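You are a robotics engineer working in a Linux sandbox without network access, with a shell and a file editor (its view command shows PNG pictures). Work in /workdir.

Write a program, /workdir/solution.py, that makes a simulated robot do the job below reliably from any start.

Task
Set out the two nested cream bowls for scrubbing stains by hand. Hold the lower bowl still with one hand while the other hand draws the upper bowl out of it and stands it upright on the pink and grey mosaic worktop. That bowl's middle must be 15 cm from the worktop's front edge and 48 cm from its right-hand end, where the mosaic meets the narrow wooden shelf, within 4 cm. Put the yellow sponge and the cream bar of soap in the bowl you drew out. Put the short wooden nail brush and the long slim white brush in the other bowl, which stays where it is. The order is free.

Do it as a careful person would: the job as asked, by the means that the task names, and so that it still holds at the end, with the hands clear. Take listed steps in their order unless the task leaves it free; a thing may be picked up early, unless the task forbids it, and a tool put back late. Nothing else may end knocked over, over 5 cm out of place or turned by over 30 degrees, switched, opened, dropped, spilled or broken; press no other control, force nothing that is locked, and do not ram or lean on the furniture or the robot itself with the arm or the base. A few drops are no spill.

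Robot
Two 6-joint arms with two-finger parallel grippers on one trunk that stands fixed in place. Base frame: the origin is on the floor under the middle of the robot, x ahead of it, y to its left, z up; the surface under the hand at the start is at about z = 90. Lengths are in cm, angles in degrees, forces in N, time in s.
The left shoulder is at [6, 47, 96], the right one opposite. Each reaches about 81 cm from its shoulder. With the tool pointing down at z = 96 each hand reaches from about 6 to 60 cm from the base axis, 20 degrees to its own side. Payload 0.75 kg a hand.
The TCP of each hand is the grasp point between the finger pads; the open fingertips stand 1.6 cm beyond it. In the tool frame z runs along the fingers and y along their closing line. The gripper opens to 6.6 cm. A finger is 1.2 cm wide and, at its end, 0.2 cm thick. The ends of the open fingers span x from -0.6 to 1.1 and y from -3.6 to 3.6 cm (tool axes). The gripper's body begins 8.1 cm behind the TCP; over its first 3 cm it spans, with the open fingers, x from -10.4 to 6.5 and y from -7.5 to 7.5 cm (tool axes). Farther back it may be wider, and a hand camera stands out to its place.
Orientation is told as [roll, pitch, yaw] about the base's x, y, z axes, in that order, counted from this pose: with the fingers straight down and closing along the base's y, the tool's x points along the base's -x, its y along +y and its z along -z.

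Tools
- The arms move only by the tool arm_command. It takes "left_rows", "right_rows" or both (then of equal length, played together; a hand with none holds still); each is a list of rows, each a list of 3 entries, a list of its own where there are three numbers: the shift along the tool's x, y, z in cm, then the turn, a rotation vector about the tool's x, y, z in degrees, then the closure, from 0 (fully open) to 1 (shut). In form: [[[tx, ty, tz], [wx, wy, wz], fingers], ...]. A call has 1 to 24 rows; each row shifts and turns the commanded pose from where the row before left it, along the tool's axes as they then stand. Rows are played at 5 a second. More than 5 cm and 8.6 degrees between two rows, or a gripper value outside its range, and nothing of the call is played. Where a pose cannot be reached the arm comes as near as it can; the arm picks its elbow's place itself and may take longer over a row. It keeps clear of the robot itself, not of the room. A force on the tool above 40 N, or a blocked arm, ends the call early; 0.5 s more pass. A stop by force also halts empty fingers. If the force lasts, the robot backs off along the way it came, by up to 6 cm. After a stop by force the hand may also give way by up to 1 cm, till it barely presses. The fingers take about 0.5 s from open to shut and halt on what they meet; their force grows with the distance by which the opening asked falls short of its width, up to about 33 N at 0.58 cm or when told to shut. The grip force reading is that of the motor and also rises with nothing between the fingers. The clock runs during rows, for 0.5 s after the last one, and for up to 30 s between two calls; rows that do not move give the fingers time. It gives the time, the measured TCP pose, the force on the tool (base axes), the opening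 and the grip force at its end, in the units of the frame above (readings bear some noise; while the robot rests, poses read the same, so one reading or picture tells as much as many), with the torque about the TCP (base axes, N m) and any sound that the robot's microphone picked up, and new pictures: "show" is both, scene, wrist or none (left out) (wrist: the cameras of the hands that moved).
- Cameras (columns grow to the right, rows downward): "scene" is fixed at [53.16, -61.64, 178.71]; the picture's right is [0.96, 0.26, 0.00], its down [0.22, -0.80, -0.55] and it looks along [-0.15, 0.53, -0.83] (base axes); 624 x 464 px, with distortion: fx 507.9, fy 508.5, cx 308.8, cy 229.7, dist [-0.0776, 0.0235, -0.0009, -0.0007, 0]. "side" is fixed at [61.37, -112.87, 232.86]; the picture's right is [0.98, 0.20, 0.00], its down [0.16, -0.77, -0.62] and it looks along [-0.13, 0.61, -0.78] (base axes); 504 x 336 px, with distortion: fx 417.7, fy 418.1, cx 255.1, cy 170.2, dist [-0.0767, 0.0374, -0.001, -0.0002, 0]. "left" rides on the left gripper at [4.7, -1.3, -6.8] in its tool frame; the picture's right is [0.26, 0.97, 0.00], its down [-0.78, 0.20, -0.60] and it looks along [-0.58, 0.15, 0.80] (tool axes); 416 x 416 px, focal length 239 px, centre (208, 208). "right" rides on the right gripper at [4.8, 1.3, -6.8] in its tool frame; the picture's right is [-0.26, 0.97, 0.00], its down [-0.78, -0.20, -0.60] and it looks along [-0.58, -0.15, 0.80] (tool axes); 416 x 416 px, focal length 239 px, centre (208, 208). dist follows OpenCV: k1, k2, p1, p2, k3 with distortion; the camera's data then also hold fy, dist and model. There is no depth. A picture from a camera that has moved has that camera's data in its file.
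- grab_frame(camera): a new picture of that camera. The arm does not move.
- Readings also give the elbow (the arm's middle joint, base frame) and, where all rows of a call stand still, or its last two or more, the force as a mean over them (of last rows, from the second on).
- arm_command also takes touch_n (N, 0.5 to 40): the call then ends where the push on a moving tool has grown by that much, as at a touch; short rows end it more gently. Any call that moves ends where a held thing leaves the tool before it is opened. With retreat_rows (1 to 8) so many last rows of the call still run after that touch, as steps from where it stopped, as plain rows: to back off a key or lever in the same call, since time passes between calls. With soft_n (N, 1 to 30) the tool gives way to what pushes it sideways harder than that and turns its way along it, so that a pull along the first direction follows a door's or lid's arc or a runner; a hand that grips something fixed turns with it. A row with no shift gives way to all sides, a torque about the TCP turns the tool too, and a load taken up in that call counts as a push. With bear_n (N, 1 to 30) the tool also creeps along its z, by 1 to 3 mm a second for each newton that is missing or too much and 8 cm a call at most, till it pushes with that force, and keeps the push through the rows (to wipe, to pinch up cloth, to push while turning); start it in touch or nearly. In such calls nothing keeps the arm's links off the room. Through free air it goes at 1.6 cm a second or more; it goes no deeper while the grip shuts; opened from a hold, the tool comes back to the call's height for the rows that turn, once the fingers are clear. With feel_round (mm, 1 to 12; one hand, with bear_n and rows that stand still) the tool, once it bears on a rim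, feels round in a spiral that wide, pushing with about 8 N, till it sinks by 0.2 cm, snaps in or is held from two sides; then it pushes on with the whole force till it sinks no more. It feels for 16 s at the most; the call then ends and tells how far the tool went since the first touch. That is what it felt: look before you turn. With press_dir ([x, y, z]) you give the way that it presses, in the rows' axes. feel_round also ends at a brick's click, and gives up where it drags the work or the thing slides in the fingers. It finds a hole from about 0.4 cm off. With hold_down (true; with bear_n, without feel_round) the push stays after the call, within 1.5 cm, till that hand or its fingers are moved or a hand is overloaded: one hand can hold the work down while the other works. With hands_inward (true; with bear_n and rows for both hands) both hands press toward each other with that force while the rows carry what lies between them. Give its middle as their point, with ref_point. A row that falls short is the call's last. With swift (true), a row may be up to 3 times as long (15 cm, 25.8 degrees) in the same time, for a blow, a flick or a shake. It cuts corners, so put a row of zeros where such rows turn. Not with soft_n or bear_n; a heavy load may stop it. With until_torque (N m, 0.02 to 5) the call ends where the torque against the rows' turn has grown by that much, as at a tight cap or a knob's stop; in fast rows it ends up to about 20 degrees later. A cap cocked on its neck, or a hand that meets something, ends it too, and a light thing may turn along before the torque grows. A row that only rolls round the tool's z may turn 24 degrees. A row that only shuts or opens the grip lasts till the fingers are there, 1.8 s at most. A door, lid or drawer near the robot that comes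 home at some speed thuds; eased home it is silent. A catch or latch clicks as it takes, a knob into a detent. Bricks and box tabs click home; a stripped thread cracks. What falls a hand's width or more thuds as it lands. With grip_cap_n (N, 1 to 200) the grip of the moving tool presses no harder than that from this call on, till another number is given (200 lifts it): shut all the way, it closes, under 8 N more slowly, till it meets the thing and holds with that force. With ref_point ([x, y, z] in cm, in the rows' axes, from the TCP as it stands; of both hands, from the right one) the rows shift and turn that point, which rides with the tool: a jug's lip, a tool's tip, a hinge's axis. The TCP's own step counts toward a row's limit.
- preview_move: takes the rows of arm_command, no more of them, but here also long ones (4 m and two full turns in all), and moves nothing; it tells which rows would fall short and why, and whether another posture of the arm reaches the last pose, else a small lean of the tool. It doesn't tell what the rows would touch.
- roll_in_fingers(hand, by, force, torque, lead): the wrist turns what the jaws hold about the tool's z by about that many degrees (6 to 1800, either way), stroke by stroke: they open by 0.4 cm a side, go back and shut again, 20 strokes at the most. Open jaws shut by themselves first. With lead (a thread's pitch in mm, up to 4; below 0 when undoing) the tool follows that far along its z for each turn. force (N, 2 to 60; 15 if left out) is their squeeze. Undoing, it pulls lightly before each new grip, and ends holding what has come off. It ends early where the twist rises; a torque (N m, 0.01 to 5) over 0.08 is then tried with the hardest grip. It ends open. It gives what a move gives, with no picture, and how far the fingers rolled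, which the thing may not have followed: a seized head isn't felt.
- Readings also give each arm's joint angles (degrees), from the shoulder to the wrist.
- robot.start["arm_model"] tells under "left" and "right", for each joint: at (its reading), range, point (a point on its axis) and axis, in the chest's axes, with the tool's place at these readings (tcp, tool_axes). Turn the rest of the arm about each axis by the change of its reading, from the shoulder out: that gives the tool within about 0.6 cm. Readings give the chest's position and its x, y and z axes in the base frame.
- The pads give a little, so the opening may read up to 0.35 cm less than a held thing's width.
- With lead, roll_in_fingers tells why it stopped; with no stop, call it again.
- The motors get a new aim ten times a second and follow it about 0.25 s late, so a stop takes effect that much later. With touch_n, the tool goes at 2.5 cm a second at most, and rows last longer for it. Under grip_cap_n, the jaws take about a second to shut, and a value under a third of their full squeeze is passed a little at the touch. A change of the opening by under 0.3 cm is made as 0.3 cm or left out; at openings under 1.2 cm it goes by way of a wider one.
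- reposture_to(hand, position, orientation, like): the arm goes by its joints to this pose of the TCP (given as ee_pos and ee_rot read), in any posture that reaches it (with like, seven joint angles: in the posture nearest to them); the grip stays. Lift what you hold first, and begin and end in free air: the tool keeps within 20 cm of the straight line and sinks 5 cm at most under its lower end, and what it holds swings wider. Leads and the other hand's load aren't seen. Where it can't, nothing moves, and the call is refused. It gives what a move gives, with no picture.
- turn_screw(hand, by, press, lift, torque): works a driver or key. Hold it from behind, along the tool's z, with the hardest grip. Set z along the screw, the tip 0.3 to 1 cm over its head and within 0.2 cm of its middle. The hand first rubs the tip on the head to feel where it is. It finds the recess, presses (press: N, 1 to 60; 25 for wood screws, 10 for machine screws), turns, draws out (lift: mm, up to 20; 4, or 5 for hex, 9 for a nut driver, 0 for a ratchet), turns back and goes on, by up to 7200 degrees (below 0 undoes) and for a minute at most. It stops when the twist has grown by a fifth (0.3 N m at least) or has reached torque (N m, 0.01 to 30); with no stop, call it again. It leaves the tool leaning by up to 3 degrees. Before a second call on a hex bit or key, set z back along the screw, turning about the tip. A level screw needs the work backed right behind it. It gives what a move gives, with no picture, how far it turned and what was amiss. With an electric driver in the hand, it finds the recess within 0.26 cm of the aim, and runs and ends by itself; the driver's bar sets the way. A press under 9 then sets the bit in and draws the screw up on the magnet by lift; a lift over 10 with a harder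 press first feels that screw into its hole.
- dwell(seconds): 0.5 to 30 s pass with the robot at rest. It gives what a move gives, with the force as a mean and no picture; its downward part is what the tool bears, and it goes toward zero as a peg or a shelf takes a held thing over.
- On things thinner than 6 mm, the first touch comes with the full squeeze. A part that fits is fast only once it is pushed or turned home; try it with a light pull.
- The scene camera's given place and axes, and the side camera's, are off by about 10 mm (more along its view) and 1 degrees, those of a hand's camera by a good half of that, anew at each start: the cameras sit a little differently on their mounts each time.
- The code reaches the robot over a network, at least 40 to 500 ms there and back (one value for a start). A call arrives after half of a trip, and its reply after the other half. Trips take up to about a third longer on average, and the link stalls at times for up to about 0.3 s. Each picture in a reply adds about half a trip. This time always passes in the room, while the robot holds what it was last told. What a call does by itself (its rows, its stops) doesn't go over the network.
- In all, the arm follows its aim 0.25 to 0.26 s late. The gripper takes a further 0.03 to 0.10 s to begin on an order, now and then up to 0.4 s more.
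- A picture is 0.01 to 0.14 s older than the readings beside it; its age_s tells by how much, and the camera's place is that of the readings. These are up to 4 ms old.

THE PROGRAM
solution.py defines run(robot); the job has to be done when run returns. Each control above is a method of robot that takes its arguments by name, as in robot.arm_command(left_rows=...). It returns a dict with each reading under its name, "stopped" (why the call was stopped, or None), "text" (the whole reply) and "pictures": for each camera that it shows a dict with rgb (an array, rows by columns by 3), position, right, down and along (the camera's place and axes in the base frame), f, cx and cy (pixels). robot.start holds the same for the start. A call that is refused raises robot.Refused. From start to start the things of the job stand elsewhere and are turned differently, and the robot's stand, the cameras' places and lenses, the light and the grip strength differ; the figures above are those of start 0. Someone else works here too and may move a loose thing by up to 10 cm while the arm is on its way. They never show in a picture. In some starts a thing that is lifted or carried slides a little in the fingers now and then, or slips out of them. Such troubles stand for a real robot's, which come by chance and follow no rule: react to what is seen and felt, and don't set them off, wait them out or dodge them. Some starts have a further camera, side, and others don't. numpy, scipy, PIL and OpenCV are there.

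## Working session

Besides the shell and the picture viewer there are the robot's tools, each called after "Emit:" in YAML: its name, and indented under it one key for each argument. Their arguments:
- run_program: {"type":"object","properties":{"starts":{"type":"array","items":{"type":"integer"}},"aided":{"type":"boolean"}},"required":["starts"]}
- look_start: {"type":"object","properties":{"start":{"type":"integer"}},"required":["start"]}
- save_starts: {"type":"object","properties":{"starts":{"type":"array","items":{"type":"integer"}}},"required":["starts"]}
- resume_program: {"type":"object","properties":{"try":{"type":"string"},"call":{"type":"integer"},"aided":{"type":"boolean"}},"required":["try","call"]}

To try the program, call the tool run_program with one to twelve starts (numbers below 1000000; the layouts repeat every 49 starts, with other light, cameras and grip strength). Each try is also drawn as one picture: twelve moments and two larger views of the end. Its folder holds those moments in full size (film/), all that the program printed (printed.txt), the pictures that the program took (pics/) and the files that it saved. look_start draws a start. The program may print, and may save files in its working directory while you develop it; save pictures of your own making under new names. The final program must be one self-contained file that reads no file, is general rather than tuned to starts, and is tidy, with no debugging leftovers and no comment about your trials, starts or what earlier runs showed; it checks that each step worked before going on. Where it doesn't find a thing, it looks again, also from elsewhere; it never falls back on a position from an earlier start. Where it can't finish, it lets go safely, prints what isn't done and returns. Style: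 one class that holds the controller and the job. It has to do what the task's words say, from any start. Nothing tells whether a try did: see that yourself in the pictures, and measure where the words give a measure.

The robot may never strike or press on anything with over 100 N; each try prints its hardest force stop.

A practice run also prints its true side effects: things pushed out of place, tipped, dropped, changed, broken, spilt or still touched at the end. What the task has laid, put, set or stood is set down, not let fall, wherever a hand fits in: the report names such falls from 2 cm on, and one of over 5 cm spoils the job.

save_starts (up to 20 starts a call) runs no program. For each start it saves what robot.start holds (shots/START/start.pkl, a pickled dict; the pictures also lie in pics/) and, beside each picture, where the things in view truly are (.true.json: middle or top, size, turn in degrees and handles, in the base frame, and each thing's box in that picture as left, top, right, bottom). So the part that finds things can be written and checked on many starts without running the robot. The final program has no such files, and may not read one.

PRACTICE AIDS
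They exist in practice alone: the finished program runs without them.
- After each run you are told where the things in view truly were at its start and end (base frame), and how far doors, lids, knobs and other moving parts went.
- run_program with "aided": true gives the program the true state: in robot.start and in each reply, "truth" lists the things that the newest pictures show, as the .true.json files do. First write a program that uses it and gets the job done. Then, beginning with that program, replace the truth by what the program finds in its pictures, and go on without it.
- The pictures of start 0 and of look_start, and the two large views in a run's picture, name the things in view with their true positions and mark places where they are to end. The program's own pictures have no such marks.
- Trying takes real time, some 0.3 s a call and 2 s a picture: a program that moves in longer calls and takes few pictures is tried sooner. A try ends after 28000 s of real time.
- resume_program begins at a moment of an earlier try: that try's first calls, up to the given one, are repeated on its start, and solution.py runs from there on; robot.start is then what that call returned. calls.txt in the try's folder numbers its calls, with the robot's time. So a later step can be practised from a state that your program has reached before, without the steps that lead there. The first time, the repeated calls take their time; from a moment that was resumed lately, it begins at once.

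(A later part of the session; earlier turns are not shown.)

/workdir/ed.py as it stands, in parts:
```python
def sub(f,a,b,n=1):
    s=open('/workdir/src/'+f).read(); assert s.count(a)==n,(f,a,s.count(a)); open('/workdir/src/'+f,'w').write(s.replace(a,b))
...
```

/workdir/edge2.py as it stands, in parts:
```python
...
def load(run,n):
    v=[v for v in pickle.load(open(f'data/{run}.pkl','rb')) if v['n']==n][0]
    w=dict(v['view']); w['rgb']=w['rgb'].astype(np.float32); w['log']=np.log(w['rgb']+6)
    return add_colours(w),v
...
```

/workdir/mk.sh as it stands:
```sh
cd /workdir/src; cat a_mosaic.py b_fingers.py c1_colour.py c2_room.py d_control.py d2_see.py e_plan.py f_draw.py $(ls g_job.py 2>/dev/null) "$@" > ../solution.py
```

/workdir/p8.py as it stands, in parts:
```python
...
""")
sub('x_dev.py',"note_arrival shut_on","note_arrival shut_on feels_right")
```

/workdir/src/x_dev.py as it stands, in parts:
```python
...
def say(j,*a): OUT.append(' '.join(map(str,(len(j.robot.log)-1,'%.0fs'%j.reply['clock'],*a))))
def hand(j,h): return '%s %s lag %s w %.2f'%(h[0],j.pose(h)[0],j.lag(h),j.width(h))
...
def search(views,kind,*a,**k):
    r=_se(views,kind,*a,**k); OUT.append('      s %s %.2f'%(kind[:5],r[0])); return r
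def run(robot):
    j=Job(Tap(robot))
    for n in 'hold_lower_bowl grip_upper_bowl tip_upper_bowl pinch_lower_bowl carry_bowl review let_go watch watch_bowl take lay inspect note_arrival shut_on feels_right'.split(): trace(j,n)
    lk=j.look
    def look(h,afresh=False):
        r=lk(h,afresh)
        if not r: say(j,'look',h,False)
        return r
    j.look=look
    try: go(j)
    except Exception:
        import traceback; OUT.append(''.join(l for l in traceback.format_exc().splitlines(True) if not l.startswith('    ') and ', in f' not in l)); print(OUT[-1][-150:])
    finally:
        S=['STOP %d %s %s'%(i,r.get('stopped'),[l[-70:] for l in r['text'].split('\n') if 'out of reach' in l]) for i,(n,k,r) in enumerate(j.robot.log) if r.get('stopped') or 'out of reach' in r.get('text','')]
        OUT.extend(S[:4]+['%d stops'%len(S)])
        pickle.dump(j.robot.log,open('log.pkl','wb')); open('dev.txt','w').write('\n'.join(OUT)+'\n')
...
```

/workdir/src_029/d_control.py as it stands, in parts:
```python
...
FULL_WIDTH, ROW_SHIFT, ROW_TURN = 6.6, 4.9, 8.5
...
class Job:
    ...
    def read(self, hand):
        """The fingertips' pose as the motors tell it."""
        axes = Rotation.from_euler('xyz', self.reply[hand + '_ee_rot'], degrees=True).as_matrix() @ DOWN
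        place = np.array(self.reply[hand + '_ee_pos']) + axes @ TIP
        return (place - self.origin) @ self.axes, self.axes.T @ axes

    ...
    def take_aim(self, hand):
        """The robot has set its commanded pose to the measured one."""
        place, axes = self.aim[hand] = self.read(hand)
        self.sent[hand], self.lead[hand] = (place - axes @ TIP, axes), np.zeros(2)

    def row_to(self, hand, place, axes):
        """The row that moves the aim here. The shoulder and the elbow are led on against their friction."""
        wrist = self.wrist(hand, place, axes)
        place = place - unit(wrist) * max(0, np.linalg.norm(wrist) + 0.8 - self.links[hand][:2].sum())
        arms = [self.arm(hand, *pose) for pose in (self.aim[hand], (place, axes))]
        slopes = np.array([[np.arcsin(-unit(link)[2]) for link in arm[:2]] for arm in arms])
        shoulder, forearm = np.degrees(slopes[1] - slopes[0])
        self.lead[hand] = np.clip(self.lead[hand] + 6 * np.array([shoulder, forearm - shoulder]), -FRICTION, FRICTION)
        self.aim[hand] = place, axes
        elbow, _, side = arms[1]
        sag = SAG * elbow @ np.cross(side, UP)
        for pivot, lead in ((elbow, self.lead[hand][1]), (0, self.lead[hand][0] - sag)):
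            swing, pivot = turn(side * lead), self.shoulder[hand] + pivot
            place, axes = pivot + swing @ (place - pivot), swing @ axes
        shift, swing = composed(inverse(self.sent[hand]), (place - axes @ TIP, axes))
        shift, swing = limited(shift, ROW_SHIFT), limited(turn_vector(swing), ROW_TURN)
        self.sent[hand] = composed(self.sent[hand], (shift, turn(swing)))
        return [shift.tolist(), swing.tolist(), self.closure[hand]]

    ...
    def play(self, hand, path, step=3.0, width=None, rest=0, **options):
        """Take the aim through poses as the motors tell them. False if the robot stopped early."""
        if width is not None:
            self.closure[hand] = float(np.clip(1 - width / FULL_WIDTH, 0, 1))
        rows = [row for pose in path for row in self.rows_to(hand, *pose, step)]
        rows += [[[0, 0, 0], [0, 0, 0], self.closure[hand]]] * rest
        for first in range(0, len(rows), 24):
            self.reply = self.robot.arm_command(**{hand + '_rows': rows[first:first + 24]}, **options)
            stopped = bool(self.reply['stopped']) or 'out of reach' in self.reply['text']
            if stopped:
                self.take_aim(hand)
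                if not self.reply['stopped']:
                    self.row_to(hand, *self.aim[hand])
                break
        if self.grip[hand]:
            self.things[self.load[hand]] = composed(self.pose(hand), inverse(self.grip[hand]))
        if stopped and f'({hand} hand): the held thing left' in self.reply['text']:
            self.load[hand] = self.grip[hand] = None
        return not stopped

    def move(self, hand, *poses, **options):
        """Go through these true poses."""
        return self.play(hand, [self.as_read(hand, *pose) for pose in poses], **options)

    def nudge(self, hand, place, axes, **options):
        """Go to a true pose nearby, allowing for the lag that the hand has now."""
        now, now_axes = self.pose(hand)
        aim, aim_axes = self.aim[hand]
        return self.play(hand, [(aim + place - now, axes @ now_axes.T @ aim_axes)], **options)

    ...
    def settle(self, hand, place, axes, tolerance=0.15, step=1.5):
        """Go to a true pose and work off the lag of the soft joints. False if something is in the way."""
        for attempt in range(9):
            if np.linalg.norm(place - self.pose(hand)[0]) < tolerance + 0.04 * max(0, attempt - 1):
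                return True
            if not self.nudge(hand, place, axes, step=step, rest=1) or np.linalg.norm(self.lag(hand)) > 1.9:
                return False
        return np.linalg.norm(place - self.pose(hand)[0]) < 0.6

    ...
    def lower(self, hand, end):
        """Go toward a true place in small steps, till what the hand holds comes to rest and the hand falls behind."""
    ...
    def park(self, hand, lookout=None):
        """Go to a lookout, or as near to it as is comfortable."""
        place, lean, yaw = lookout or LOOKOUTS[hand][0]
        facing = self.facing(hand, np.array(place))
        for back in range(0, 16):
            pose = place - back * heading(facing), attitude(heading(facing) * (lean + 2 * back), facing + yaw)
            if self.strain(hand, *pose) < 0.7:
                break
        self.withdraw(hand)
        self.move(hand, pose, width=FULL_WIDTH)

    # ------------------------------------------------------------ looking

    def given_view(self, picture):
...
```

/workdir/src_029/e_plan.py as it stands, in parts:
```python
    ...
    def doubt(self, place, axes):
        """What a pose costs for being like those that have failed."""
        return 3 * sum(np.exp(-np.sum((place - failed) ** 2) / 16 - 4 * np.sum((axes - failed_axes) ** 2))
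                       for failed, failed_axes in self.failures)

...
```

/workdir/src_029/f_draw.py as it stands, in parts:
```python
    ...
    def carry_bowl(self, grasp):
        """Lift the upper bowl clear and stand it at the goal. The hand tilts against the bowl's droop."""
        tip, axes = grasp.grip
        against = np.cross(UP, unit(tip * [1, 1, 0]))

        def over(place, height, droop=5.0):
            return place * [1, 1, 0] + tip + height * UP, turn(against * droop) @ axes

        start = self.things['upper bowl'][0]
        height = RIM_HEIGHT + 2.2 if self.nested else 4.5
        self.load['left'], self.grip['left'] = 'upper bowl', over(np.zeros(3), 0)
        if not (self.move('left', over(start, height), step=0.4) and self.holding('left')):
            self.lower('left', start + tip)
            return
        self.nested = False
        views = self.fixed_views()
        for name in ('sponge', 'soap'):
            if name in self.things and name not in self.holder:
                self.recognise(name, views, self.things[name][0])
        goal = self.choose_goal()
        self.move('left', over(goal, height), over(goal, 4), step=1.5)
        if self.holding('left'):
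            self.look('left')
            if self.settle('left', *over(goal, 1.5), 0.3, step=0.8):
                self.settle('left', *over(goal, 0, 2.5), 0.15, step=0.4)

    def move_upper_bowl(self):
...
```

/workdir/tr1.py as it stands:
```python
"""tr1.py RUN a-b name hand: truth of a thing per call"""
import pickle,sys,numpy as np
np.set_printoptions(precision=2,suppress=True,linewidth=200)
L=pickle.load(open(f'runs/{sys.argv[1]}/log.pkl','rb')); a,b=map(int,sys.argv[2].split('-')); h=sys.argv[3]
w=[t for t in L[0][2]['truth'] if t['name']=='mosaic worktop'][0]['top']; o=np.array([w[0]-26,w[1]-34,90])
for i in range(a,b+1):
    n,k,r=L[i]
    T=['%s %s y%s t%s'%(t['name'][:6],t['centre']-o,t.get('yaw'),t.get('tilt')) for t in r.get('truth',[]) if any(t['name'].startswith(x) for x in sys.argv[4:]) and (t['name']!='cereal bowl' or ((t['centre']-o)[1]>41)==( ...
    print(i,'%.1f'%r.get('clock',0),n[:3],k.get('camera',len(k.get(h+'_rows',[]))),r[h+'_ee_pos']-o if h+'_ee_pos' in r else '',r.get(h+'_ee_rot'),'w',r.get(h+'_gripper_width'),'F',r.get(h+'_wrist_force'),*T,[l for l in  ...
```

```bash
cd /workdir && python - <<'E'
import pickle,numpy as np,glob
np.set_printoptions(precision=2,suppress=True,linewidth=200)
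for f in sorted(glob.glob('runs/*/log.pkl')):
    try: L=pickle.load(open(f,'rb'))
    except Exception as e: continue
    for i,e in enumerate(L):
        if len(e)!=3: break
        n,k,r=e
        if not isinstance(r,dict): continue
        t=r.get('text','')
        ls=[l for l in t.split('\n') if 'out of reach' in l or 'short by' in l]
        if ls: print(f,i,n,[len(v) if isinstance(v,list) else v for v in k.values()],r.get('stopped'),ls, [l for l in t.split('\n') if 'command' in l])
E
```

```text
runs/013_start14/log.pkl 7 arm_command [4] None ['right hand out of reach, approached as far as the arm can: row 3 (row 3: joint 5 at its end (1 is at the shoulder); short by 0.9 cm and 3.0 degrees)'] []
runs/013_start14/log.pkl 9 arm_command [9] None ['right hand out of reach, approached as far as the arm can: row 1 (row 1: joint 5 at its end (1 is at the shoulder); short by 1.0 cm and 2.0 degrees)'] []
runs/013_start14/log.pkl 11 arm_command [14] None ['right hand out of reach, approached as far as the arm can: row 1 (row 1: joint 5 at its end (1 is at the shoulder); short by 1.5 cm and 5.0 degrees)'] []
runs/015_start4/log.pkl 219 arm_command [6] None ['left hand out of reach, approached as far as the arm can: row 3 (row 3: the arm is stretched; short by 0.9 cm and 0.0 degrees)'] []
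runs/015_start4/log.pkl 220 arm_command [4] None ['left hand out of reach, approached as far as the arm can: row 2 (row 2: the arm is stretched; short by 0.3 cm and 0.0 degrees)'] []
runs/016_start4/log.pkl 1 arm_command [17] None ['left hand out of reach, approached as far as the arm can: row 17 (row 17: the arm is stretched; short by 2.2 cm and 1.0 degrees)'] []
runs/016_start4/log.pkl 2 arm_command [2] None ['left hand out of reach, approached as far as the arm can: row 1 (row 1: the arm is stretched; short by 1.7 cm and 2.0 degrees)'] []
runs/016_start4/log.pkl 3 arm_command [2] None ['left hand out of reach, approached as far as the arm can: row 1 (row 1: the arm is stretched; short by 2.1 cm and 2.0 degrees)'] []
runs/016_start4/log.pkl 4 arm_command [2] None ['left hand out of reach, approached as far as the arm can: row 1 (row 1: the arm is stretched; short by 2.0 cm and 1.0 degrees)'] []
runs/016_start4/log.pkl 5 arm_command [2] None ['left hand out of reach, approached as far as the arm can: row 1 (row 1: the arm is stretched; short by 1.3 cm and 1.0 degrees)'] []
runs/016_start4/log.pkl 6 arm_command [2] None ['left hand out of reach, approached as far as the arm can: row 1 (row 1: the arm is stretched; short by 1.4 cm and 1.0 degrees)'] []
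runs/016_start4/log.pkl 7 arm_command [2] None ['left hand out of reach, approached as far as the arm can: row 1 (row 1: the arm is stretched; short by 1.6 cm and 1.0 degrees)'] []
runs/016_start4/log.pkl 8 arm_command [2] None ['left hand out of reach, approached as far as the arm can: row 1 (row 1: the arm is stretched; short by 1.6 cm and 1.0 degrees)'] []
runs/016_start4/log.pkl 9 arm_command [2] None ['left hand out of reach, approached as far as the arm can: row 1 (row 1: the arm is stretched; short by 1.5 cm and 1.0 degrees)'] []
runs/016_start4/log.pkl 10 arm_command [2] None ['left hand out of reach, approached as far as the arm can: row 1 (row 1: the arm is stretched; short by 1.5 cm and 1.0 degrees)'] []
runs/016_start4/log.pkl 11 arm_command [2] None ['left hand out of reach, approached as far as the arm can: row 1 (row 1: the arm is stretched; short by 1.6 cm and 1.0 degrees)'] []
runs/016_start4/log.pkl 12 arm_command [2] None ['left hand out of reach, approached as far as the arm can: row 1 (row 1: the arm is stretched; short by 1.6 cm and 1.0 degrees)'] []
runs/016_start4/log.pkl 13 arm_command [2] None ['left hand out of reach, approached as far as the arm can: row 1 (row 1: the arm is stretched; short by 1.5 cm and 1.0 degrees)'] []
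runs/016_start4/log.pkl 14 arm_command [2] None ['left hand out of reach, approached as far as the arm can: row 1 (row 1: the arm is stretched; short by 1.2 cm and 1.0 degrees)'] []
runs/016_start4/log.pkl 15 arm_command [2] None ['left hand out of reach, approached as far as the arm can: row 1 (row 1: the arm is stretched; short by 1.1 cm and 1.0 degrees)'] []
runs/016_start4/log.pkl 16 arm_command [2] None ['left hand out of reach, approached as far as the arm can: row 1 (row 1: the arm is stretched; short by 1.7 cm and 1.0 degrees)'] []
runs/016_start4/log.pkl 17 arm_command [2] None ['left hand out of reach, approached as far as the arm can: row 1 (row 1: the arm is stretched; short by 1.5 cm and 1.0 degrees)'] []
runs/016_start4/log.pkl 18 arm_command [2] None ['left hand out of reach, approached as far as the arm can: row 1 (row 1: the arm is stretched; short by 1.3 cm and 1.0 degrees)'] []
runs/016_start4/log.pkl 19 arm_command [2] None ['left hand out of reach, approached as far as the arm can: row 1 (row 1: the arm is stretched; short by 1.8 cm and 1.0 degrees)'] []
runs/016_start4/log.pkl 20 arm_command [2] None ['left hand out of reach, approached as far as the arm can: row 1 (row 1: the arm is stretched; short by 1.8 cm and 1.0 degrees)'] []
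runs/016_start4/log.pkl 21 arm_command [2] None ['left hand out of reach, approached as far as the arm can: row 1 (row 1: the arm is stretched; short by 1.4 cm and 1.0 degrees)'] []
runs/016_start4/log.pkl 22 arm_command [2] None ['left hand out of reach, approached as far as the arm can: row 1 (row 1: the arm is stretched; short by 1.7 cm and 1.0 degrees)'] []
runs/016_start4/log.pkl 23 arm_command [2] None ['left hand out of reach, approached as far as the arm can: row 1 (row 1: the arm is stretched; short by 1.2 cm and 1.0 degrees)'] []
runs/016_start4/log.pkl 24 arm_command [2] None ['left hand out of reach, approached as far as the arm can: row 1 (row 1: the arm is stretched; short by 1.3 cm and 1.0 degrees)'] []
runs/016_start4/log.pkl 25 arm_command [2] None ['left hand out of reach, approached as far as the arm can: row 1 (row 1: the arm is stretched; short by 1.6 cm and 1.0 degrees)'] []
runs/016_start4/log.pkl 26 arm_command [4] None ['left hand out of reach, approached as far as the arm can: row 1 (row 1: the arm is stretched; short by 0.8 cm and 1.0 degrees)'] []
runs/016_start4/log.pkl 27 arm_command [4] None ['left hand out of reach, approached as far as the arm can: row 1 (row 1: the arm is stretched; short by 0.7 cm and 0.0 degrees)'] []
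runs/016_start4/log.pkl 28 arm_command [4] None ['left hand out of reach, approached as far as the arm can: row 1 (row 1: the arm is stretched; short by 0.6 cm and 0.0 degrees)'] []
runs/016_start4/log.pkl 29 arm_command [4] None ['left hand out of reach, approached as far as the arm can: row 2 (row 2: the arm is stretched; short by 0.4 cm and 0.0 degrees)'] []
runs/016_start4/log.pkl 30 arm_command [4] None ['left hand out of reach, approached as far as the arm can: row 1 (row 1: the arm is stretched; short by 0.7 cm and 0.0 degrees)'] []
runs/016_start4/log.pkl 31 arm_command [4] None ['left hand out of reach, approached as far as the arm can: row 1 (row 1: the arm is stretched; short by 0.5 cm and 0.0 degrees)'] []
runs/016_start4/log.pkl 32 arm_command [4] None ['left hand out of reach, approached as far as the arm can: row 1 (row 1: the arm is stretched; short by 0.5 cm and 0.0 degrees)'] []
runs/016_start4/log.pkl 33 arm_command [4] None ['left hand out of reach, approached as far as the arm can: row 1 (row 1: the arm is stretched; short by 0.4 cm and 0.0 degrees)'] []
runs/016_start4/log.pkl 34 arm_command [4] None ['left hand out of reach, approached as far as the arm can: row 2 (row 2: the arm is stretched; short by 0.5 cm and 1.0 degrees)'] []
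runs/016_start4/log.pkl 35 arm_command [4] None ['left hand out of reach, approached as far as the arm can: row 1 (row 1: the arm is stretched; short by 0.4 cm and 0.0 degrees)'] []
runs/016_start4/log.pkl 36 arm_command [4] None ['left hand out of reach, approached as far as the arm can: row 1 (row 1: the arm is stretched; short by 0.4 cm and 0.0 degrees)'] []
runs/016_start4/log.pkl 37 arm_command [4] None ['left hand out of reach, approached as far as the arm can: row 1 (row 1: the arm is stretched; short by 0.4 cm and 0.0 degrees)'] []
runs/016_start4/log.pkl 38 arm_command [4] None ['left hand out of reach, approached as far as the arm can: row 1 (row 1: the arm is stretched; short by 0.4 cm and 0.0 degrees)'] []
runs/016_start4/log.pkl 39 arm_command [4] None ['left hand out of reach, approached as far as the arm can: row 1 (row 1: the arm is stretched; short by 0.4 cm and 0.0 degrees)'] []
runs/016_start4/log.pkl 40 arm_command [4] None ['left hand out of reach, approached as far as the arm can: row 1 (row 1: the arm is stretched; short by 0.4 cm and 0.0 degrees)'] []
runs/016_start4/log.pkl 41 arm_command [4] None ['left hand out of reach, approached as far as the arm can: row 1 (row 1: the arm is stretched; short by 0.4 cm and 0.0 degrees)'] []
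runs/016_start4/log.pkl 42 arm_command [4] None ['left hand out of reach, approached as far as the arm can: row 1 (row 1: the arm is stretched; short by 0.4 cm and 0.0 degrees)'] []
runs/016_start4/log.pkl 43 arm_command [4] None ['left hand out of reach, approached as far as the arm can: row 2 (row 2: the arm is stretched; short by 0.3 cm and 1.0 degrees)'] []
runs/016_start4/log.pkl 44 arm_command [4] None ['left hand out of reach, approached as far as the arm can: row 1 (row 1: the arm is stretched; short by 0.3 cm and 0.0 degrees)'] []
runs/016_start4/log.pkl 45 arm_command [4] None ['left hand out of reach, approached as far as the arm can: row 1 (row 1: the arm is stretched; short by 0.3 cm and 0.0 degrees)'] []
runs/016_start4/log.pkl 46 arm_command [4] None ['left hand out of reach, approached as far as the arm can: row 1 (row 1: the arm is stretched; short by 0.4 cm and 0.0 degrees)'] []
runs/016_start4/log.pkl 47 arm_command [4] None ['left hand out of reach, approached as far as the arm can: row 1 (row 1: the arm is stretched; short by 0.3 cm and 0.0 degrees)'] []
runs/016_start4/log.pkl 48 arm_command [4] None ['left hand out of reach, approached as far as the arm can: row 1 (row 1: the arm is stretched; short by 0.4 cm and 0.0 degrees)'] []
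runs/016_start4/log.pkl 49 arm_command [4] None ['left hand out of reach, approached as far as the arm can: row 2 (row 2: the arm is stretched; short by 0.4 cm and 1.0 degrees)'] []
runs/016_start4/log.pkl 50 arm_command [7] None ['left hand out of reach, approached as far as the arm can: row 2 (row 2: the arm is stretched; short by 0.5 cm and 1.0 degrees)'] []
runs/016_start4/log.pkl 51 arm_command [7] None ['left hand out of reach, approached as far as the arm can: row 3 (row 3: the arm is stretched; short by 0.5 cm and 1.0 degrees)'] []
runs/016_start4/log.pkl 52 arm_command [7] None ['left hand out of reach, approached as far as the arm can: row 2 (row 2: the arm is stretched; short by 0.5 cm and 1.0 degrees)'] []
runs/016_start4/log.pkl 53 arm_command [7] None ['left hand out of reach, approached as far as the arm can: row 2 (row 2: the arm is stretched; short by 0.4 cm and 1.0 degrees)'] []
runs/016_start4/log.pkl 54 arm_command [7] None ['left hand out of reach, approached as far as the arm can: row 2 (row 2: the arm is stretched; short by 0.4 cm and 1.0 degrees)'] []
runs/016_start4/log.pkl 55 arm_command [7] None ['left hand out of reach, approached as far as the arm can: row 2 (row 2: the arm is stretched; short by 0.4 cm and 1.0 degrees)'] []
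runs/016_start4/log.pkl 56 arm_command [7] None ['left hand out of reach, approached as far as the arm can: row 2 (row 2: the arm is stretched; short by 0.3 cm and 1.0 degrees)'] []
runs/016_start4/log.pkl 57 arm_command [7] None ['left hand out of reach, approached as far as the arm can: row 2 (row 2: the arm is stretched; short by 0.3 cm and 1.0 degrees)'] []
runs/016_start4/log.pkl 58 arm_command [7] None ['left hand out of reach, approached as far as the arm can: row 2 (row 2: the arm is stretched; short by 0.3 cm and 1.0 degrees)'] []
runs/016_start4/log.pkl 60 arm_command [7] None ['left hand out of reach, approached as far as the arm can: row 1 (row 1: the arm is stretched; short by 0.5 cm and 1.0 degrees)'] []
runs/016_start4/log.pkl 61 arm_command [7] None ['left hand out of reach, approached as far as the arm can: row 4 (row 4: the arm is stretched; short by 0.5 cm and 1.0 degrees)'] []
runs/016_start4/log.pkl 62 arm_command [7] None ['left hand out of reach, approached as far as the arm can: row 2 (row 2: the arm is stretched; short by 0.3 cm and 0.0 degrees)'] []
runs/016_start4/log.pkl 63 arm_command [7] None ['left hand out of reach, approached as far as the arm can: row 1 (row 1: the arm is stretched; short by 0.3 cm and 0.0 degrees)'] []
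runs/016_start4/log.pkl 64 arm_command [7] None ['left hand out of reach, approached as far as the arm can: row 2 (row 2: the arm is stretched; short by 0.5 cm and 1.0 degrees)'] []
runs/016_start4/log.pkl 65 arm_command [7] None ['left hand out of reach, approached as far as the arm can: row 2 (row 2: the arm is stretched; short by 0.5 cm and 1.0 degrees)'] []
runs/016_start4/log.pkl 66 arm_command [7] None ['left hand out of reach, approached as far as the arm can: row 3 (row 3: the arm is stretched; short by 0.4 cm and 1.0 degrees)'] []
runs/016_start4/log.pkl 67 arm_command [7] None ['left hand out of reach, approached as far as the arm can: row 2 (row 2: the arm is stretched; short by 0.3 cm and 1.0 degrees)'] []
runs/016_start4/log.pkl 68 arm_command [7] None ['left hand out of reach, approached as far as the arm can: row 2 (row 2: the arm is stretched; short by 0.4 cm and 1.0 degrees)'] []
runs/016_start4/log.pkl 69 arm_command [7] None ['left hand out of reach, approached as far as the arm can: row 3 (row 3: the arm is stretched; short by 0.4 cm and 1.0 degrees)'] []
runs/016_start4/log.pkl 70 arm_command [7] None ['left hand out of reach, approached as far as the arm can: row 2 (row 2: the arm is stretched; short by 0.4 cm and 1.0 degrees)'] []
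runs/016_start4/log.pkl 71 arm_command [7] None ['left hand out of reach, approached as far as the arm can: row 2 (row 2: the arm is stretched; short by 0.3 cm and 1.0 degrees)'] []
runs/016_start4/log.pkl 73 arm_command [7] None ['left hand out of reach, approached as far as the arm can: row 2 (row 2: the arm is stretched; short by 0.5 cm and 0.0 degrees)'] []
runs/030_start63/log.pkl 68 arm_command [4] None ["left hand out of reach, approached as far as the arm can: row 1 (row 1: the arm can't take that pose from this posture; short by 0.0 cm and 5.0 degrees)"] []
```

```bash
cd /workdir && grep -A2 -h " carry_bowl" runs/02[4-9]_*/dev.txt runs/030*/dev.txt | tr -s ' ' | python -c "
import sys,re,numpy as np
T=sys.stdin.read().split('--\n')
for t in T:
    m=re.search(r'carry_bowl +l \[(.*?)\] lag \[(.*?)\] w (\S+)',t); u=re.search(r'upper true \[(.*?)\] t(\d+) err \[(.*?)\] lean \[(.*?)\]',t)
    if m and u:
        lag=np.array(m.group(2).split(),float); print('z %5s lag %.1f'%(m.group(1).split()[2],np.linalg.norm(lag)),lag,'w',m.group(3),'| true',u.group(1),'t',u.group(2),'err',u.group(3))
"
```

```text
z  5.43 lag 1.0 [0.35 0.12 0.91] w 0.29 | true 13.4 47.9 3.6 t 3 err  0. 0.12 -0.17
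z  5.14 lag 0.3 [ 0.02  0.14 -0.24] w 0.31 | true 13.7 48.4 3.4 t 1 err -0.28 -0.34 -0.16
z  5.08 lag 0.3 [-0.13  0.18 -0.16] w 0.30 | true 13.8 48.9 3.4 t 1 err -0.41 -0.5 -0.11
z  5.06 lag 0.2 [ 0.    0.21 -0.03] w 0.30 | true 13.3 48.2 3.5 t 1 err  0.14 -0.12 -0.25
z  5.02 lag 0.3 [-0.11  0.23 -0.15] w 0.32 | true 13.7 48.4 3.4 t 1 err -0.29 -0.25 -0.23
z  5.04 lag 0.3 [-0.08  0.15 -0.21] w 0.40 | true 13.4 48.8 3.5 t 2 err  0.02 -0.29 -0.27
z  5.11 lag 0.2 [-0.07  0.13 -0.12] w 0.39 | true 13.7 47.8 3.4 t 0 err -0.31 -0.19 -0.2 
z  5.04 lag 0.4 [-0.09  0.22 -0.26] w 0.40 | true 13.1 48.6 3.5 t 1 err  0.24 -0.12 -0.27
z   5.3 lag 0.2 [-0.09  0.18 -0.12] w 0.30 | true 14.2 48.7 3.4 t 0 err -0.63 -0.24 -0.1 
z  5.11 lag 0.6 [ 0.18  0.45 -0.37] w 0.31 | true 13.9 48.3 3.4 t 0 err -0.06 -0.28 -0.23
z  5.35 lag 0.6 [ 0.22  0.26 -0.5 ] w 0.30 | true 13.5 48.5 3.4 t 0 err  0.03 -0.1 -0.13
z  5.23 lag 1.7 [ 0.19 -0.15  1.72] w 0.29 | true 13.8 48.6 3.4 t 0 err -0.37 -0.24 0.04
z  5.03 lag 0.6 [ 0.07  0.33 -0.46] w 0.32 | true 13.8 49. 3.4 t 0 err -0.41 -0.5 -0.18
z  5.03 lag 0.5 [ 0.03  0.27 -0.44] w 0.29 | true 13.6 48.8 3.4 t 0 err -0.13 -0.29 -0.19
z  5.03 lag 0.7 [-0.07  0.21 -0.69] w 0.31 | true 13.3 48.9 3.5 t 1 err  0.08 -0.35 -0.24
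z    5. lag 0.3 [-0.25  0.02 -0.19] w 0.31 | true 13.3 49. 3.4 t 0 err -0.01 -0.26 -0.23
z  5.03 lag 0.4 [-0.13  0.13 -0.3 ] w 0.31 | true 13.3 48.7 3.4 t 1 err  0.04 -0.22 -0.12
z  4.94 lag 0.8 [-0.05  0.29 -0.7 ] w 0.31 | true 13.7 48.3 3.7 t 3 err -0.24 -0.2 -0.68
z  5.17 lag 0.3 [-0.15  0.18 -0.19] w 0.30 | true 13.2 48.5 3.8 t 3 err  0.15 -0.07 -0.48
z  4.96 lag 0.3 [-0.12  0.12 -0.29] w 0.35 | true 13. 48.6 3.5 t 1 err  0.4 -0.2 -0.38
z  5.05 lag 0.7 [ 0.1   0.44 -0.54] w 0.32 | true 13.2 48.7 3.4 t 1 err  0.2 -0.17 -0.2 
z  4.87 lag 0.0 [ 0.03  0.03 -0.02] w 0.40 | true 13.6 48.7 3.4 t 0 err -0.16 -0.34 -0.37
z  4.91 lag 0.5 [-0.33 -0.1  -0.3 ] w 0.29 | true 13.5 48.7 3.4 t 1 err -0.2 -0.39 -0.29
z  5.04 lag 0.4 [-0.02  0.4   0.13] w 0.38 | true 13.5 48.7 3.5 t 1 err -0.02 -0.23 -0.29
z  4.86 lag 0.5 [-0.27  0.21 -0.42] w 0.32 | true 13.4 48.7 3.5 t 2 err -0.1 -0.22 -0.44
z  5.12 lag 0.8 [ 0.    0.35 -0.69] w 0.36 | true 13.6 48.6 3.7 t 3 err -0.2 -0.12 -0.62
z  5.04 lag 0.5 [ 0.02  0.21 -0.48] w 0.32 | true 13.6 48.9 3.4 t 0 err -0.15 -0.43 -0.18
z   5.4 lag 2.1 [0.57 0.29 1.98] w 0.29 | true 14. 48.3 3.4 t 0 err -0.41 -0.24 0.19
z  4.96 lag 0.5 [-0.27  0.19 -0.37] w 0.32 | true 12.9 48.3 3.4 t 1 err  0.48 0.1 -0.27
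z  5.44 lag 0.7 [0.45 0.58 0.05] w 0.32 | true 13.7 48.3 3.4 t 0 err -0.14 -0.17 -0.1 
z  5.14 lag 0.3 [ 0.03  0.28 -0.12] w 0.30 | true 13.4 47.8 3.4 t 0 err  0.1 -0.13 -0.18
z   5.1 lag 0.8 [-0.03  0.39 -0.69] w 0.40 | true 14. 48.3 3.4 t 0 err -0.18 -0.16 -0.33
z  4.99 lag 0.3 [-0.05  0.19 -0.22] w 0.31 | true 13.7 48.9 3.5 t 1 err -0.25 -0.49 -0.35
z  5.44 lag 2.3 [ 0.42 -0.26  2.29] w 0.28 | true 13.5 48.5 3.5 t 1 err -0. -0.13 0.18
z  5.27 lag 0.8 [ 0.13  0.44 -0.67] w 0.31 | true 13.5 48.7 3.4 t 0 err  0.11 -0.13 -0.26
z  5.26 lag 1.8 [0.58 0.25 1.73] w 0.31 | true 13.1 48.4 3.4 t 0 err 0.45 0.06 0.06
z  5.03 lag 0.5 [0.09 0.46 0.25] w 0.32 | true 13.3 48.7 3.4 t 1 err  0.23 -0.1 -0.21
z  5.21 lag 0.8 [ 0.07  0.5  -0.59] w 0.31 | true 14.1 49.1 3.5 t 2 err -0.61 -0.12 -0.36
z  5.09 lag 0.6 [-0.07  0.17 -0.52] w 0.31 | true 13.7 47. 3.4 t 1 err  0.12 -0.17 -0.12
z  5.08 lag 0.4 [-0.21  0.25 -0.2 ] w 0.38 | true 13. 48.5 3.5 t 2 err  0.32 -0.04 -0.2 
z  4.99 lag 0.2 [-0.11  0.06 -0.11] w 0.31 | true 13.1 48.5 3.4 t 1 err  0.37 -0.07 -0.23
z   4.9 lag 0.5 [0.14 0.05 0.46] w 0.39 | true 14.1 47.7 4.3 t 18 err -0.63 0.7 -1.25
z  5.04 lag 0.2 [-0.1   0.22 -0.05] w 0.30 | true 13.2 48.6 3.5 t 1 err  0.21 -0.07 -0.28
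z  5.24 lag 0.6 [-0.    0.21 -0.61] w 0.31 | true 13.1 48.4 3.9 t 3 err  0.3 0.35 -0.62
z  5.01 lag 0.8 [ 0.05  0.37 -0.67] w 0.30 | true 13.6 48.8 3.4 t 1 err -0.09 -0.29 -0.22
z  4.97 lag 0.3 [-0.1   0.08 -0.29] w 0.31 | true 13.8 48.9 3.4 t 1 err -0.38 -0.42 -0.22
z  5.31 lag 0.4 [ 0.34  0.23 -0.14] w 0.31 | true 14.1 49.1 3.4 t 0 err -0.53 -0.24 -0.12
z  5.69 lag 1.9 [-0.26  0.01 -1.89] w 0.32 | true 13.7 48.7 4.  t 1 err  0.04 -0.42 -0.01
z  4.92 lag 0.2 [-0.08  0.15 -0.13] w 0.34 | true 12.9 48.4 3.4 t 1 err  0.49 0.06 -0.33
z  5.03 lag 0.2 [-0.12  0.12 -0.12] w 0.40 | true 13.5 48.8 3.5 t 2 err  0.03 -0.3 -0.29
z  5.06 lag 0.3 [-0.19 -0.08 -0.15] w 0.39 | true 13.1 48.5 3.4 t 0 err  0.26 -0.11 -0.17
z  4.97 lag 0.8 [-0.05  0.35 -0.73] w 0.31 | true 13.8 48.7 3.5 t 2 err -0.33 -0.18 -0.49
z  4.97 lag 0.1 [ 0.02  0.1  -0.06] w 0.41 | true 14.2 48.2 3.4 t 1 err -0.31 -0.19 -0.26
z  5.23 lag 0.8 [-0.01  0.4  -0.71] w 0.31 | true 13.4 48.7 3.4 t 1 err  0.07 -0.17 -0.31
z  5.26 lag 0.7 [ 0.39  0.42 -0.37] w 0.32 | true 14. 48.5 3.6 t 3 err -0.37 0.02 -0.37
z  5.28 lag 2.2 [ 0.35 -0.03  2.17] w 0.32 | true 13.9 48.5 3.5 t 2 err -0.35 0. -0.04
z  5.34 lag 0.8 [ 0.24  0.48 -0.62] w 0.33 | true 13.4 48.8 3.5 t 1 err  0.15 -0.24 -0.26
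z  5.33 lag 0.4 [ 0.06  0.32 -0.3 ] w 0.33 | true 14.1 48.1 3.6 t 3 err -0.6 -0.04 -0.3 
z  4.99 lag 0.3 [-0.14  0.16 -0.19] w 0.34 | true 12.8 48.1 3.5 t 1 err  0.54 -0.01 -0.35
z  5.19 lag 0.9 [0.4  0.48 0.59] w 0.32 | true 14.1 49.1 3.6 t 4 err -0.26 -0.23 -0.37
z  4.99 lag 0.4 [-0.19  0.28 -0.21] w 0.35 | true 12.9 48.4 3.5 t 1 err  0.43 0.03 -0.32
z  5.01 lag 0.4 [ 0.28  0.23 -0.13] w 0.41 | true 13.8 48.7 3.4 t 0 err -0.26 -0.22 -0.23
z  5.43 lag 2.4 [1.24 0.75 1.9 ] w 0.36 | true 13.6 48.6 3.5 t 1 err 0.27 0.06 0.15
z  5.11 lag 0.2 [-0.08  0.2  -0.03] w 0.30 | true 13.7 48.3 3.4 t 0 err -0.27 -0.21 -0.21
z  5.07 lag 0.2 [-0.1   0.07 -0.1 ] w 0.30 | true 13. 48.5 3.5 t 1 err  0.43 -0.01 -0.2 
```

```bash
cd /workdir && cat > cmdpose.py <<'E'
"""cmdpose.py RUN hand a b: integrate rows without resets; print the reading minus the nominal command"""
import pickle,sys,numpy as np
from scipy.spatial.transform import Rotation as R
np.set_printoptions(precision=2,suppress=True,linewidth=200)
L=pickle.load(open(f'runs/{sys.argv[1]}/log.pkl','rb')); h=sys.argv[2]; a,b=map(int,sys.argv[3:5])
D=np.diag([-1.,1,-1])
def rd(r): return np.array(r[h+'_ee_pos']),R.from_euler('xyz',r[h+'_ee_rot'],degrees=True).as_matrix()@D
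p,A=rd(L[0][2])
for i,(n,k,r) in enumerate(L[:b+1]):
    for s,w,c in k.get(h+'_rows',[]):
        p=p+A@s; A=A@R.from_rotvec(w,degrees=True).as_matrix()
    if h+'_rows' in k:
        q,B=rd(r)
        if i>=a: print(i,len(k[h+'_rows']),'read-cmd',q-p,R.from_matrix(B@A.T).as_rotvec(degrees=True),'w',r[h+'_gripper_width'],'F',r[h+'_wrist_force'],'OUT' if 'out of reach' in r['text'] else '')
        if r['stopped']: p,A=q,B
E
python cmdpose.py 030_start63 left 56 84; echo; python cmdpose.py 030_start112 left 76 100; echo; python cmdpose.py 013_start14 right 1 16; echo; python cmdpose.py 016_start4 left 1 5
```

```text
58 14 read-cmd [-0.07  0.28 -0.38] [0.2 0.6 0.1] w 0.42 F [-16.9, 15.0, -12.7] 
61 17 read-cmd [-0.15  0.04  0.38] [-0.1   0.15  0.01] w 0.36 F [1.6, -0.7, 3.8] 
63 5 read-cmd [-0.18 -0.    0.32] [ 0.01  0.34 -0.27] w 0.36 F [1.8, -1.6, 5.2] 
64 5 read-cmd [0.03 0.21 0.87] [-0.93 -0.61  0.51] w 0.36 F [-2.9, 3.8, 7.3] 
65 3 read-cmd [0.25 0.47 1.16] [-1.01 -1.34  1.  ] w 0.36 F [-9.8, 8.6, 6.1] 
66 3 read-cmd [0.86 0.57 1.91] [-1.35 -2.84  1.46] w 0.36 F [11.1, 3.6, 21.7] 
67 3 read-cmd [1.25 0.75 2.38] [-1.51 -3.83  1.92] w 0.36 F [9.2, 7.0, 22.3] 
68 4 read-cmd [1.24 0.72 2.47] [-1.72 -3.83  2.21] w 2.56 F [2.0, -0.9, 0.7] OUT
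69 4 read-cmd [-0.67 -0.01 -1.19] [-0.97 -2.4   1.92] w 2.56 F [-0.6, -0.5, -10.3] 
72 5 read-cmd [-0.53  0.18 -1.11] [-1.21 -2.64  2.11] w 2.56 F [-0.2, 1.4, -8.8] 
73 9 read-cmd [-1.37  0.41 -0.13] [-1.89 -4.26  2.6 ] w 6.55 F [-12.4, 6.5, -10.3] 
79 5 read-cmd [-0.68 -0.06  0.48] [-1.91 -4.62  1.66] w 6.55 F [1.9, -1.1, 7.2] 
81 7 read-cmd [-0.07 -0.21  0.7 ] [-2.02 -4.55  1.74] w 6.55 F [3.0, -1.7, 5.9] 
82 3 read-cmd [-0.65  0.1   0.18] [-1.99 -4.18  1.87] w 6.55 F [-16.9, 1.5, -4.9] 
83 8 read-cmd [-0.87  0.31 -1.44] [-1.49 -2.26  2.33] w 6.55 F [-0.6, 1.8, -9.1] 
84 6 read-cmd [-1.18  0.4  -1.2 ] [-1.19 -2.73  2.46] w 6.55 F [-2.1, 1.5, -9.2] 


5 12 read-cmd [ 0.02 -0.06 -0.41] [-0.86  0.56 -0.24] w 6.59 F [-10.4, -8.0, -5.9] 
7 4 read-cmd [3.11 0.57 0.71] [ 6.36 -4.91  3.67] w 6.59 F [7.8, 6.0, 2.6] OUT
9 9 read-cmd [-12.05   4.25   2.3 ] [-10.12  -2.04 -41.82] w 6.59 F [-20.0, -15.9, -13.4] OUT
11 14 read-cmd [ -4.07 -17.23  -0.86] [-0.26  8.58 34.34] w 6.59 F [-20.0, -17.8, -14.6] OUT
15 1 read-cmd [ -3.98 -17.24  -0.88] [-0.34  8.22 34.28] w 1.41 F [-1.9, -2.0, 2.0] 
16 8 read-cmd [ -0.68 -13.02  -1.85] [-0.85  8.07 34.02] w 1.41 F [-9.8, -1.6, -1.3] 

1 17 read-cmd [-0.33  2.09 -0.26] [1.64 0.61 1.03] w 6.6 F [-8.6, 11.0, -3.4] OUT
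2 2 read-cmd [-0.69  3.72 -0.09] [2.95 0.92 2.06] w 6.6 F [-5.1, 7.6, -1.9] OUT
3 2 read-cmd [-1.28  5.74 -0.1 ] [4.11 1.07 3.07] w 6.6 F [-0.3, 1.2, 3.0] OUT
4 2 read-cmd [-1.71  7.59 -0.57] [5.3  1.31 3.99] w 6.6 F [0.8, 0.4, 3.2] OUT
5 2 read-cmd [-1.77  8.89 -1.23] [6.65 1.69 4.71] w 6.6 F [-2.7, 2.7, 0.7] OUT
```

```bash
cd /workdir && grep -H " carry_bowl" runs/02[4-9]_*/dev.txt runs/030*/dev.txt | grep -- "-1.89\|0.14 0.05 0.46" | cut -c1-200; python - <<'E'
import pickle,glob,re,numpy as np
# lag of each hand when parked, from the dev logs' traces of the other hand's work
import collections
v=[]
for f in glob.glob('runs/02[4-9]_*/dev.txt'):
    for l in open(f):
        for m in re.finditer(r'([lr]) \[([^\]]*)\] lag \[([^\]]*)\] w 6\.[56]',l):
            p=np.array(m.group(2).split(),float); g=np.array(m.group(3).split(),float)
            if p[2]>17: v.append((np.linalg.norm(g),f,m.group(1),g))
v.sort(key=lambda x:-x[0]); print(len(v),np.percentile([x[0] for x in v],[50,90,99]))
seen=set()
for x in v:
    if (x[1],x[2]) not in seen and len(seen)<14: seen.add((x[1],x[2])); print(x)
E
```

```text
runs/027_start68/dev.txt:55 73s carry_bowl  l [11.65 55.05  4.9 ] lag [0.14 0.05 0.46] w 0.39 r [17.52 22.63  5.94] lag [ 0.18 -0.39 -0.38] w 0.60 
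runs/028_start133/dev.txt:167 236s carry_bowl  l [ 8.03 52.21  5.69] lag [-0.26  0.01 -1.89] w 0.32 r [19.48 23.73  5.74] lag [ 0.36 -0.25  0.1 ] w 0.61 
502 [0.34662599 0.60068291 0.8862862 ]
(np.float64(1.0915585188161008), 'runs/024_start7/dev.txt', 'l', array([ 0.19, -0.23, -1.05]))
(np.float64(0.9859513172565875), 'runs/026_start122/dev.txt', 'r', array([ 0.39,  0.46, -0.78]))
(np.float64(0.9726767191621274), 'runs/026_start122/dev.txt', 'l', array([-0.  , -0.25, -0.94]))
(np.float64(0.9293546147730692), 'runs/025_start60/dev.txt', 'l', array([ 0.02, -0.13, -0.92]))
(np.float64(0.8865664103720601), 'runs/024_start17/dev.txt', 'r', array([ 0.4 ,  0.28, -0.74]))
(np.float64(0.8585452812752511), 'runs/026_start134/dev.txt', 'r', array([ 0.41,  0.19, -0.73]))
(np.float64(0.8464632301523795), 'runs/024_start1/dev.txt', 'r', array([ 0.45,  0.28, -0.66]))
(np.float64(0.8154140052758475), 'runs/026_start98/dev.txt', 'r', array([ 0.32,  0.21, -0.72]))
(np.float64(0.8117881497040962), 'runs/029_start53/dev.txt', 'l', array([-0.05, -0.02,  0.81]))
(np.float64(0.7938513714795736), 'runs/025_start58/dev.txt', 'r', array([ 0.43,  0.33, -0.58]))
(np.float64(0.7795511529078769), 'runs/027_start103/dev.txt', 'l', array([-0.05,  0.24,  0.74]))
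(np.float64(0.7550496672405068), 'runs/029_start71/dev.txt', 'r', array([-0.34, -0.24,  0.63]))
(np.float64(0.7487322618933954), 'runs/025_start60/dev.txt', 'r', array([ 0.26,  0.13, -0.69]))
(np.float64(0.7388504584826351), 'runs/028_start120/dev.txt', 'r', array([ 0.35,  0.03, -0.65]))
```

```bash
cd /workdir && python tr1.py 028_start133 156-172 left cereal | cut -c1-220; python cmdpose.py 028_start133 left 156 175; echo; python tr1.py 027_start68 46-58 left cereal | cut -c1-220
```

```text
156 218.7 arm 0 [ 9.58 35.05  9.44] [-24.5, 6.5, 57.3] w 0.32 F [8.2, -14.4, -2.2] []
157 219.8 arm 0 [ 9.57 35.04  9.44] [-24.6, 6.5, 57.3] w 0.32 F [7.8, -13.3, -3.0] []
158 222.1 arm 0 [ 9.63 35.04  9.52] [-24.7, 6.4, 57.3] w 0.32 F [6.8, -12.9, -3.8] []
159 225.5 arm 14 [ 9.8  34.8  14.79] [-19.0, 1.2, 58.1] w 0.32 F [-7.9, 17.5, -10.8] []
160 0.0 gra scene  None w None F None []
161 0.0 gra side  None w None F None []
162 230.5 arm 17 [ 7.55 52.95 10.7 ] [-19.8, 1.8, 57.8] w 0.32 F [3.4, -4.9, 3.5] cereal [13.5 48.8  7.6] y-105.0 t1 []
163 0.0 gra left  None w None F None cereal [13.5 48.8  7.6] y-105.0 t1 []
164 232.6 arm 5 [ 7.75 52.95  8.27] [-20.6, 2.1, 58.5] w 0.32 F [-0.9, -2.0, 4.5] cereal [13.7 48.8  5.3] y-105.0 t1 []
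165 233.7 arm 2 [ 7.8  52.97  7.02] [-18.6, 1.5, 58.6] w 0.32 F [-2.4, 0.9, 0.8] cereal [13.7 48.9  3.8] y-105.0 t1 []
166 235.0 arm 3 [ 7.76 52.86  7.05] [-18.7, 1.3, 58.8] w 0.32 F [-4.4, 5.8, -8.1] cereal [13.7 48.8  3.9] y-104.0 t1 []
167 236.3 arm 3 [ 7.76 52.77  7.2 ] [-18.7, 1.6, 58.4] w 0.32 F [1.2, -0.5, -13.5] cereal [13.7 48.7  4. ] y-105.0 t1 []
168 238.4 arm 4 [ 7.87 52.66  7.83] [-19.6, 2.0, 58.4] w 2.61 F [2.0, -4.1, -4.6] cereal [13.6 48.7  3.4] y-105.0 t0 []
169 239.8 arm 3 [ 6.75 53.42 10.2 ] [-17.9, 1.6, 58.6] w 2.61 F [1.5, 0.6, -9.7] cereal [13.6 48.7  3.4] y-105.0 t0 []
170 241.4 arm 0 [ 6.79 53.39 10.3 ] [-18.0, 1.7, 58.6] w 2.61 F [2.6, 0.6, -7.9] cereal [13.6 48.7  3.4] y-105.0 t0 []
171 243.1 arm 0 [ 6.78 53.36 10.37] [-18.1, 1.7, 58.6] w 2.61 F [2.6, -1.2, -7.5] cereal [13.6 48.7  3.4] y-105.0 t0 []
172 244.2 arm 2 [ 6.69 53.5  10.82] [-17.6, 1.6, 58.7] w 2.61 F [-7.0, 8.1, -4.9] cereal [13.6 48.7  3.4] y-105.0 t0 []
159 14 read-cmd [-0.22  0.21 -0.41] [ 0.54  0.2  -0.03] w 0.32 F [-7.9, 17.5, -10.8] 
162 17 read-cmd [-0.1  -0.01 -0.03] [ 0.13  0.58 -0.31] w 0.32 F [3.4, -4.9, 3.5] 
164 5 read-cmd [-0.14  0.04  0.25] [-0.39  0.12 -0.3 ] w 0.32 F [-0.9, -2.0, 4.5] 
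165 2 read-cmd [-0.13  0.11  0.17] [-0.42  0.03 -0.24] w 0.32 F [-2.4, 0.9, 0.8] 
166 3 read-cmd [-0.29  0.21 -0.63] [0.6  0.62 0.03] w 0.32 F [-4.4, 5.8, -8.1] 
167 3 read-cmd [-0.31  0.07 -1.36] [ 1.45  1.42 -0.12] w 0.32 F [1.2, -0.5, -13.5] 
168 4 read-cmd [-0.2  -0.04 -0.73] [ 0.64  0.87 -0.09] w 2.61 F [2.0, -4.1, -4.6] 
169 3 read-cmd [-0.2   0.16 -0.9 ] [0.56 0.69 0.13] w 2.61 F [1.5, 0.6, -9.7] 
172 2 read-cmd [-0.21  0.27 -0.03] [-0.31 -0.14  0.07] w 2.61 F [-7.0, 8.1, -4.9] 
173 16 read-cmd [-0.12  0.08  0.03] [-0.51 -0.13  0.12] w 6.61 F [-10.5, 6.4, -9.6] 

46 58.3 arm 0 [13.24 37.04  9.25] [-24.4, -2.5, 14.1] w 0.31 F [11.0, -14.8, -2.0] []
47 60.3 arm 0 [13.28 37.08  9.3 ] [-24.5, -2.5, 14.1] w 0.31 F [9.9, -13.6, -2.3] []
48 63.9 arm 15 [13.56 37.14 14.92] [-17.9, -1.2, 14.3] w 0.31 F [-13.7, 16.4, -12.4] []
49 0.0 gra scene  None w None F None []
50 0.0 gra side  None w None F None []
51 68.5 arm 17 [12.   55.77 10.31] [-17.9, -0.5, 14.2] w 0.36 F [0.6, -0.1, 7.4] cereal [13.4 49.3  4.2] y-106.0 t15 []
52 0.0 gra left  None w None F None cereal [13.4 49.3  4.2] y-106.0 t15 []
53 70.5 arm 5 [11.99 55.81  7.91] [-17.9, -1.1, 14.3] w 0.29 F [1.2, 1.6, 8.1] cereal [13.8 48.4  3.4] y-105.0 t1 []
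54 72.1 arm 5 [12.06 55.68  7.01] [-16.0, -1.8, 13.9] w 0.34 F [-2.5, 6.5, 13.0] cereal [14.  47.9  4. ] y-105.0 t11 []
55 73.2 arm 3 [12.04 55.62  6.34] [-15.2, -1.1, 14.1] w 0.39 F [0.5, 4.9, 13.4] cereal [14.1 47.7  4.3] y-106.0 t18 []
56 75.7 arm 4 [12.06 55.57  6.39] [-15.4, -1.0, 14.2] w 2.63 F [1.5, -0.5, 2.5] cereal [14.3 47.   3.9] y-105.0 t9 []
57 77.1 arm 4 [11.58 56.67 10.94] [-15.4, -0.4, 13.8] w 2.6 F [-0.1, -0.8, -10.0] cereal [14.  47.7  3.4] y-102.0 t0 []
58 78.7 arm 0 [11.62 56.65 11.04] [-15.5, -0.5, 13.9] w 2.6 F [1.2, -2.6, -7.7] cereal [14.  47.7  3.4] y-102.0 t0 []
```

```bash
cd /workdir && python - <<'E'
from ed import *
sub('d_control.py','''    def row_to(self, hand, place, axes):''','''    def recover_aim(self, hand):
        """The commanded pose is in doubt. Take it to be the one that has brought the hand to where it is."""
        lead = self.lead[hand]
        self.take_aim(hand)
        self.lead[hand] = lead
        self.row_to(hand, *self.aim[hand])

    def row_to(self, hand, place, axes):''')
sub('d_control.py','''                self.take_aim(hand)
                if not self.reply['stopped']:
                    self.row_to(hand, *self.aim[hand])
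                break''','''                if self.reply['stopped']:
                    self.take_aim(hand)
                else:
                    self.recover_aim(hand)
                break''')
sub('d_control.py','''            if not self.nudge(hand, place, axes, step=step, rest=1) or np.linalg.norm(self.lag(hand)) > 1.9:
                return False
''','''            if not self.nudge(hand, place, axes, step=step, rest=1):
                return False
            if np.linalg.norm(self.lag(hand)) > 1.9:
                self.play(hand, [self.read(hand)])
                return False
''')
sub('d_control.py','''"""Go to a true pose and work off the lag of the soft joints. False if something is in the way."""''',
'''"""Go to a true pose and work off the lag of the soft joints. If something is in the way, ease off: False."""''')
sub('d_control.py','''        self.move(hand, pose, width=FULL_WIDTH)
''','''        self.move(hand, pose, width=FULL_WIDTH)
        if np.linalg.norm(self.lag(hand)) > 1.5:
            self.recover_aim(hand)
''')
sub('f_draw.py','''            if self.settle('left', *over(goal, 1.5), 0.3, step=0.8):
                self.settle('left', *over(goal, 0, 2.5), 0.15, step=0.4)
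''','''            self.settle('left', *over(goal, 1.5, 3), 0.3, step=0.8)
            self.lower('left', goal + tip)
''')
sub('x_dev.py',"take lay inspect note_arrival","take lay inspect recover_aim note_arrival")
E
cat > src/x_sync.py <<'E'
def go(j):
    """Fault injection: the notion of the commanded pose goes wrong by 3 cm, once for each hand."""
    old=j.review; n=[0]
    def review(*a,**k):
        n[0]+=1
        if n[0] in (2,4):
            h='left' if n[0]==2 else 'right'; p,A=j.sent[h]; j.sent[h]=(p+[1.4,.8,2.6],A); say(j,'INJECT',h)
        return old(*a,**k)
    j.review=review; j.run()
E
sh mk.sh x_dev.py x_sync.py && python -c "import solution"
```

```text
(no output)
```

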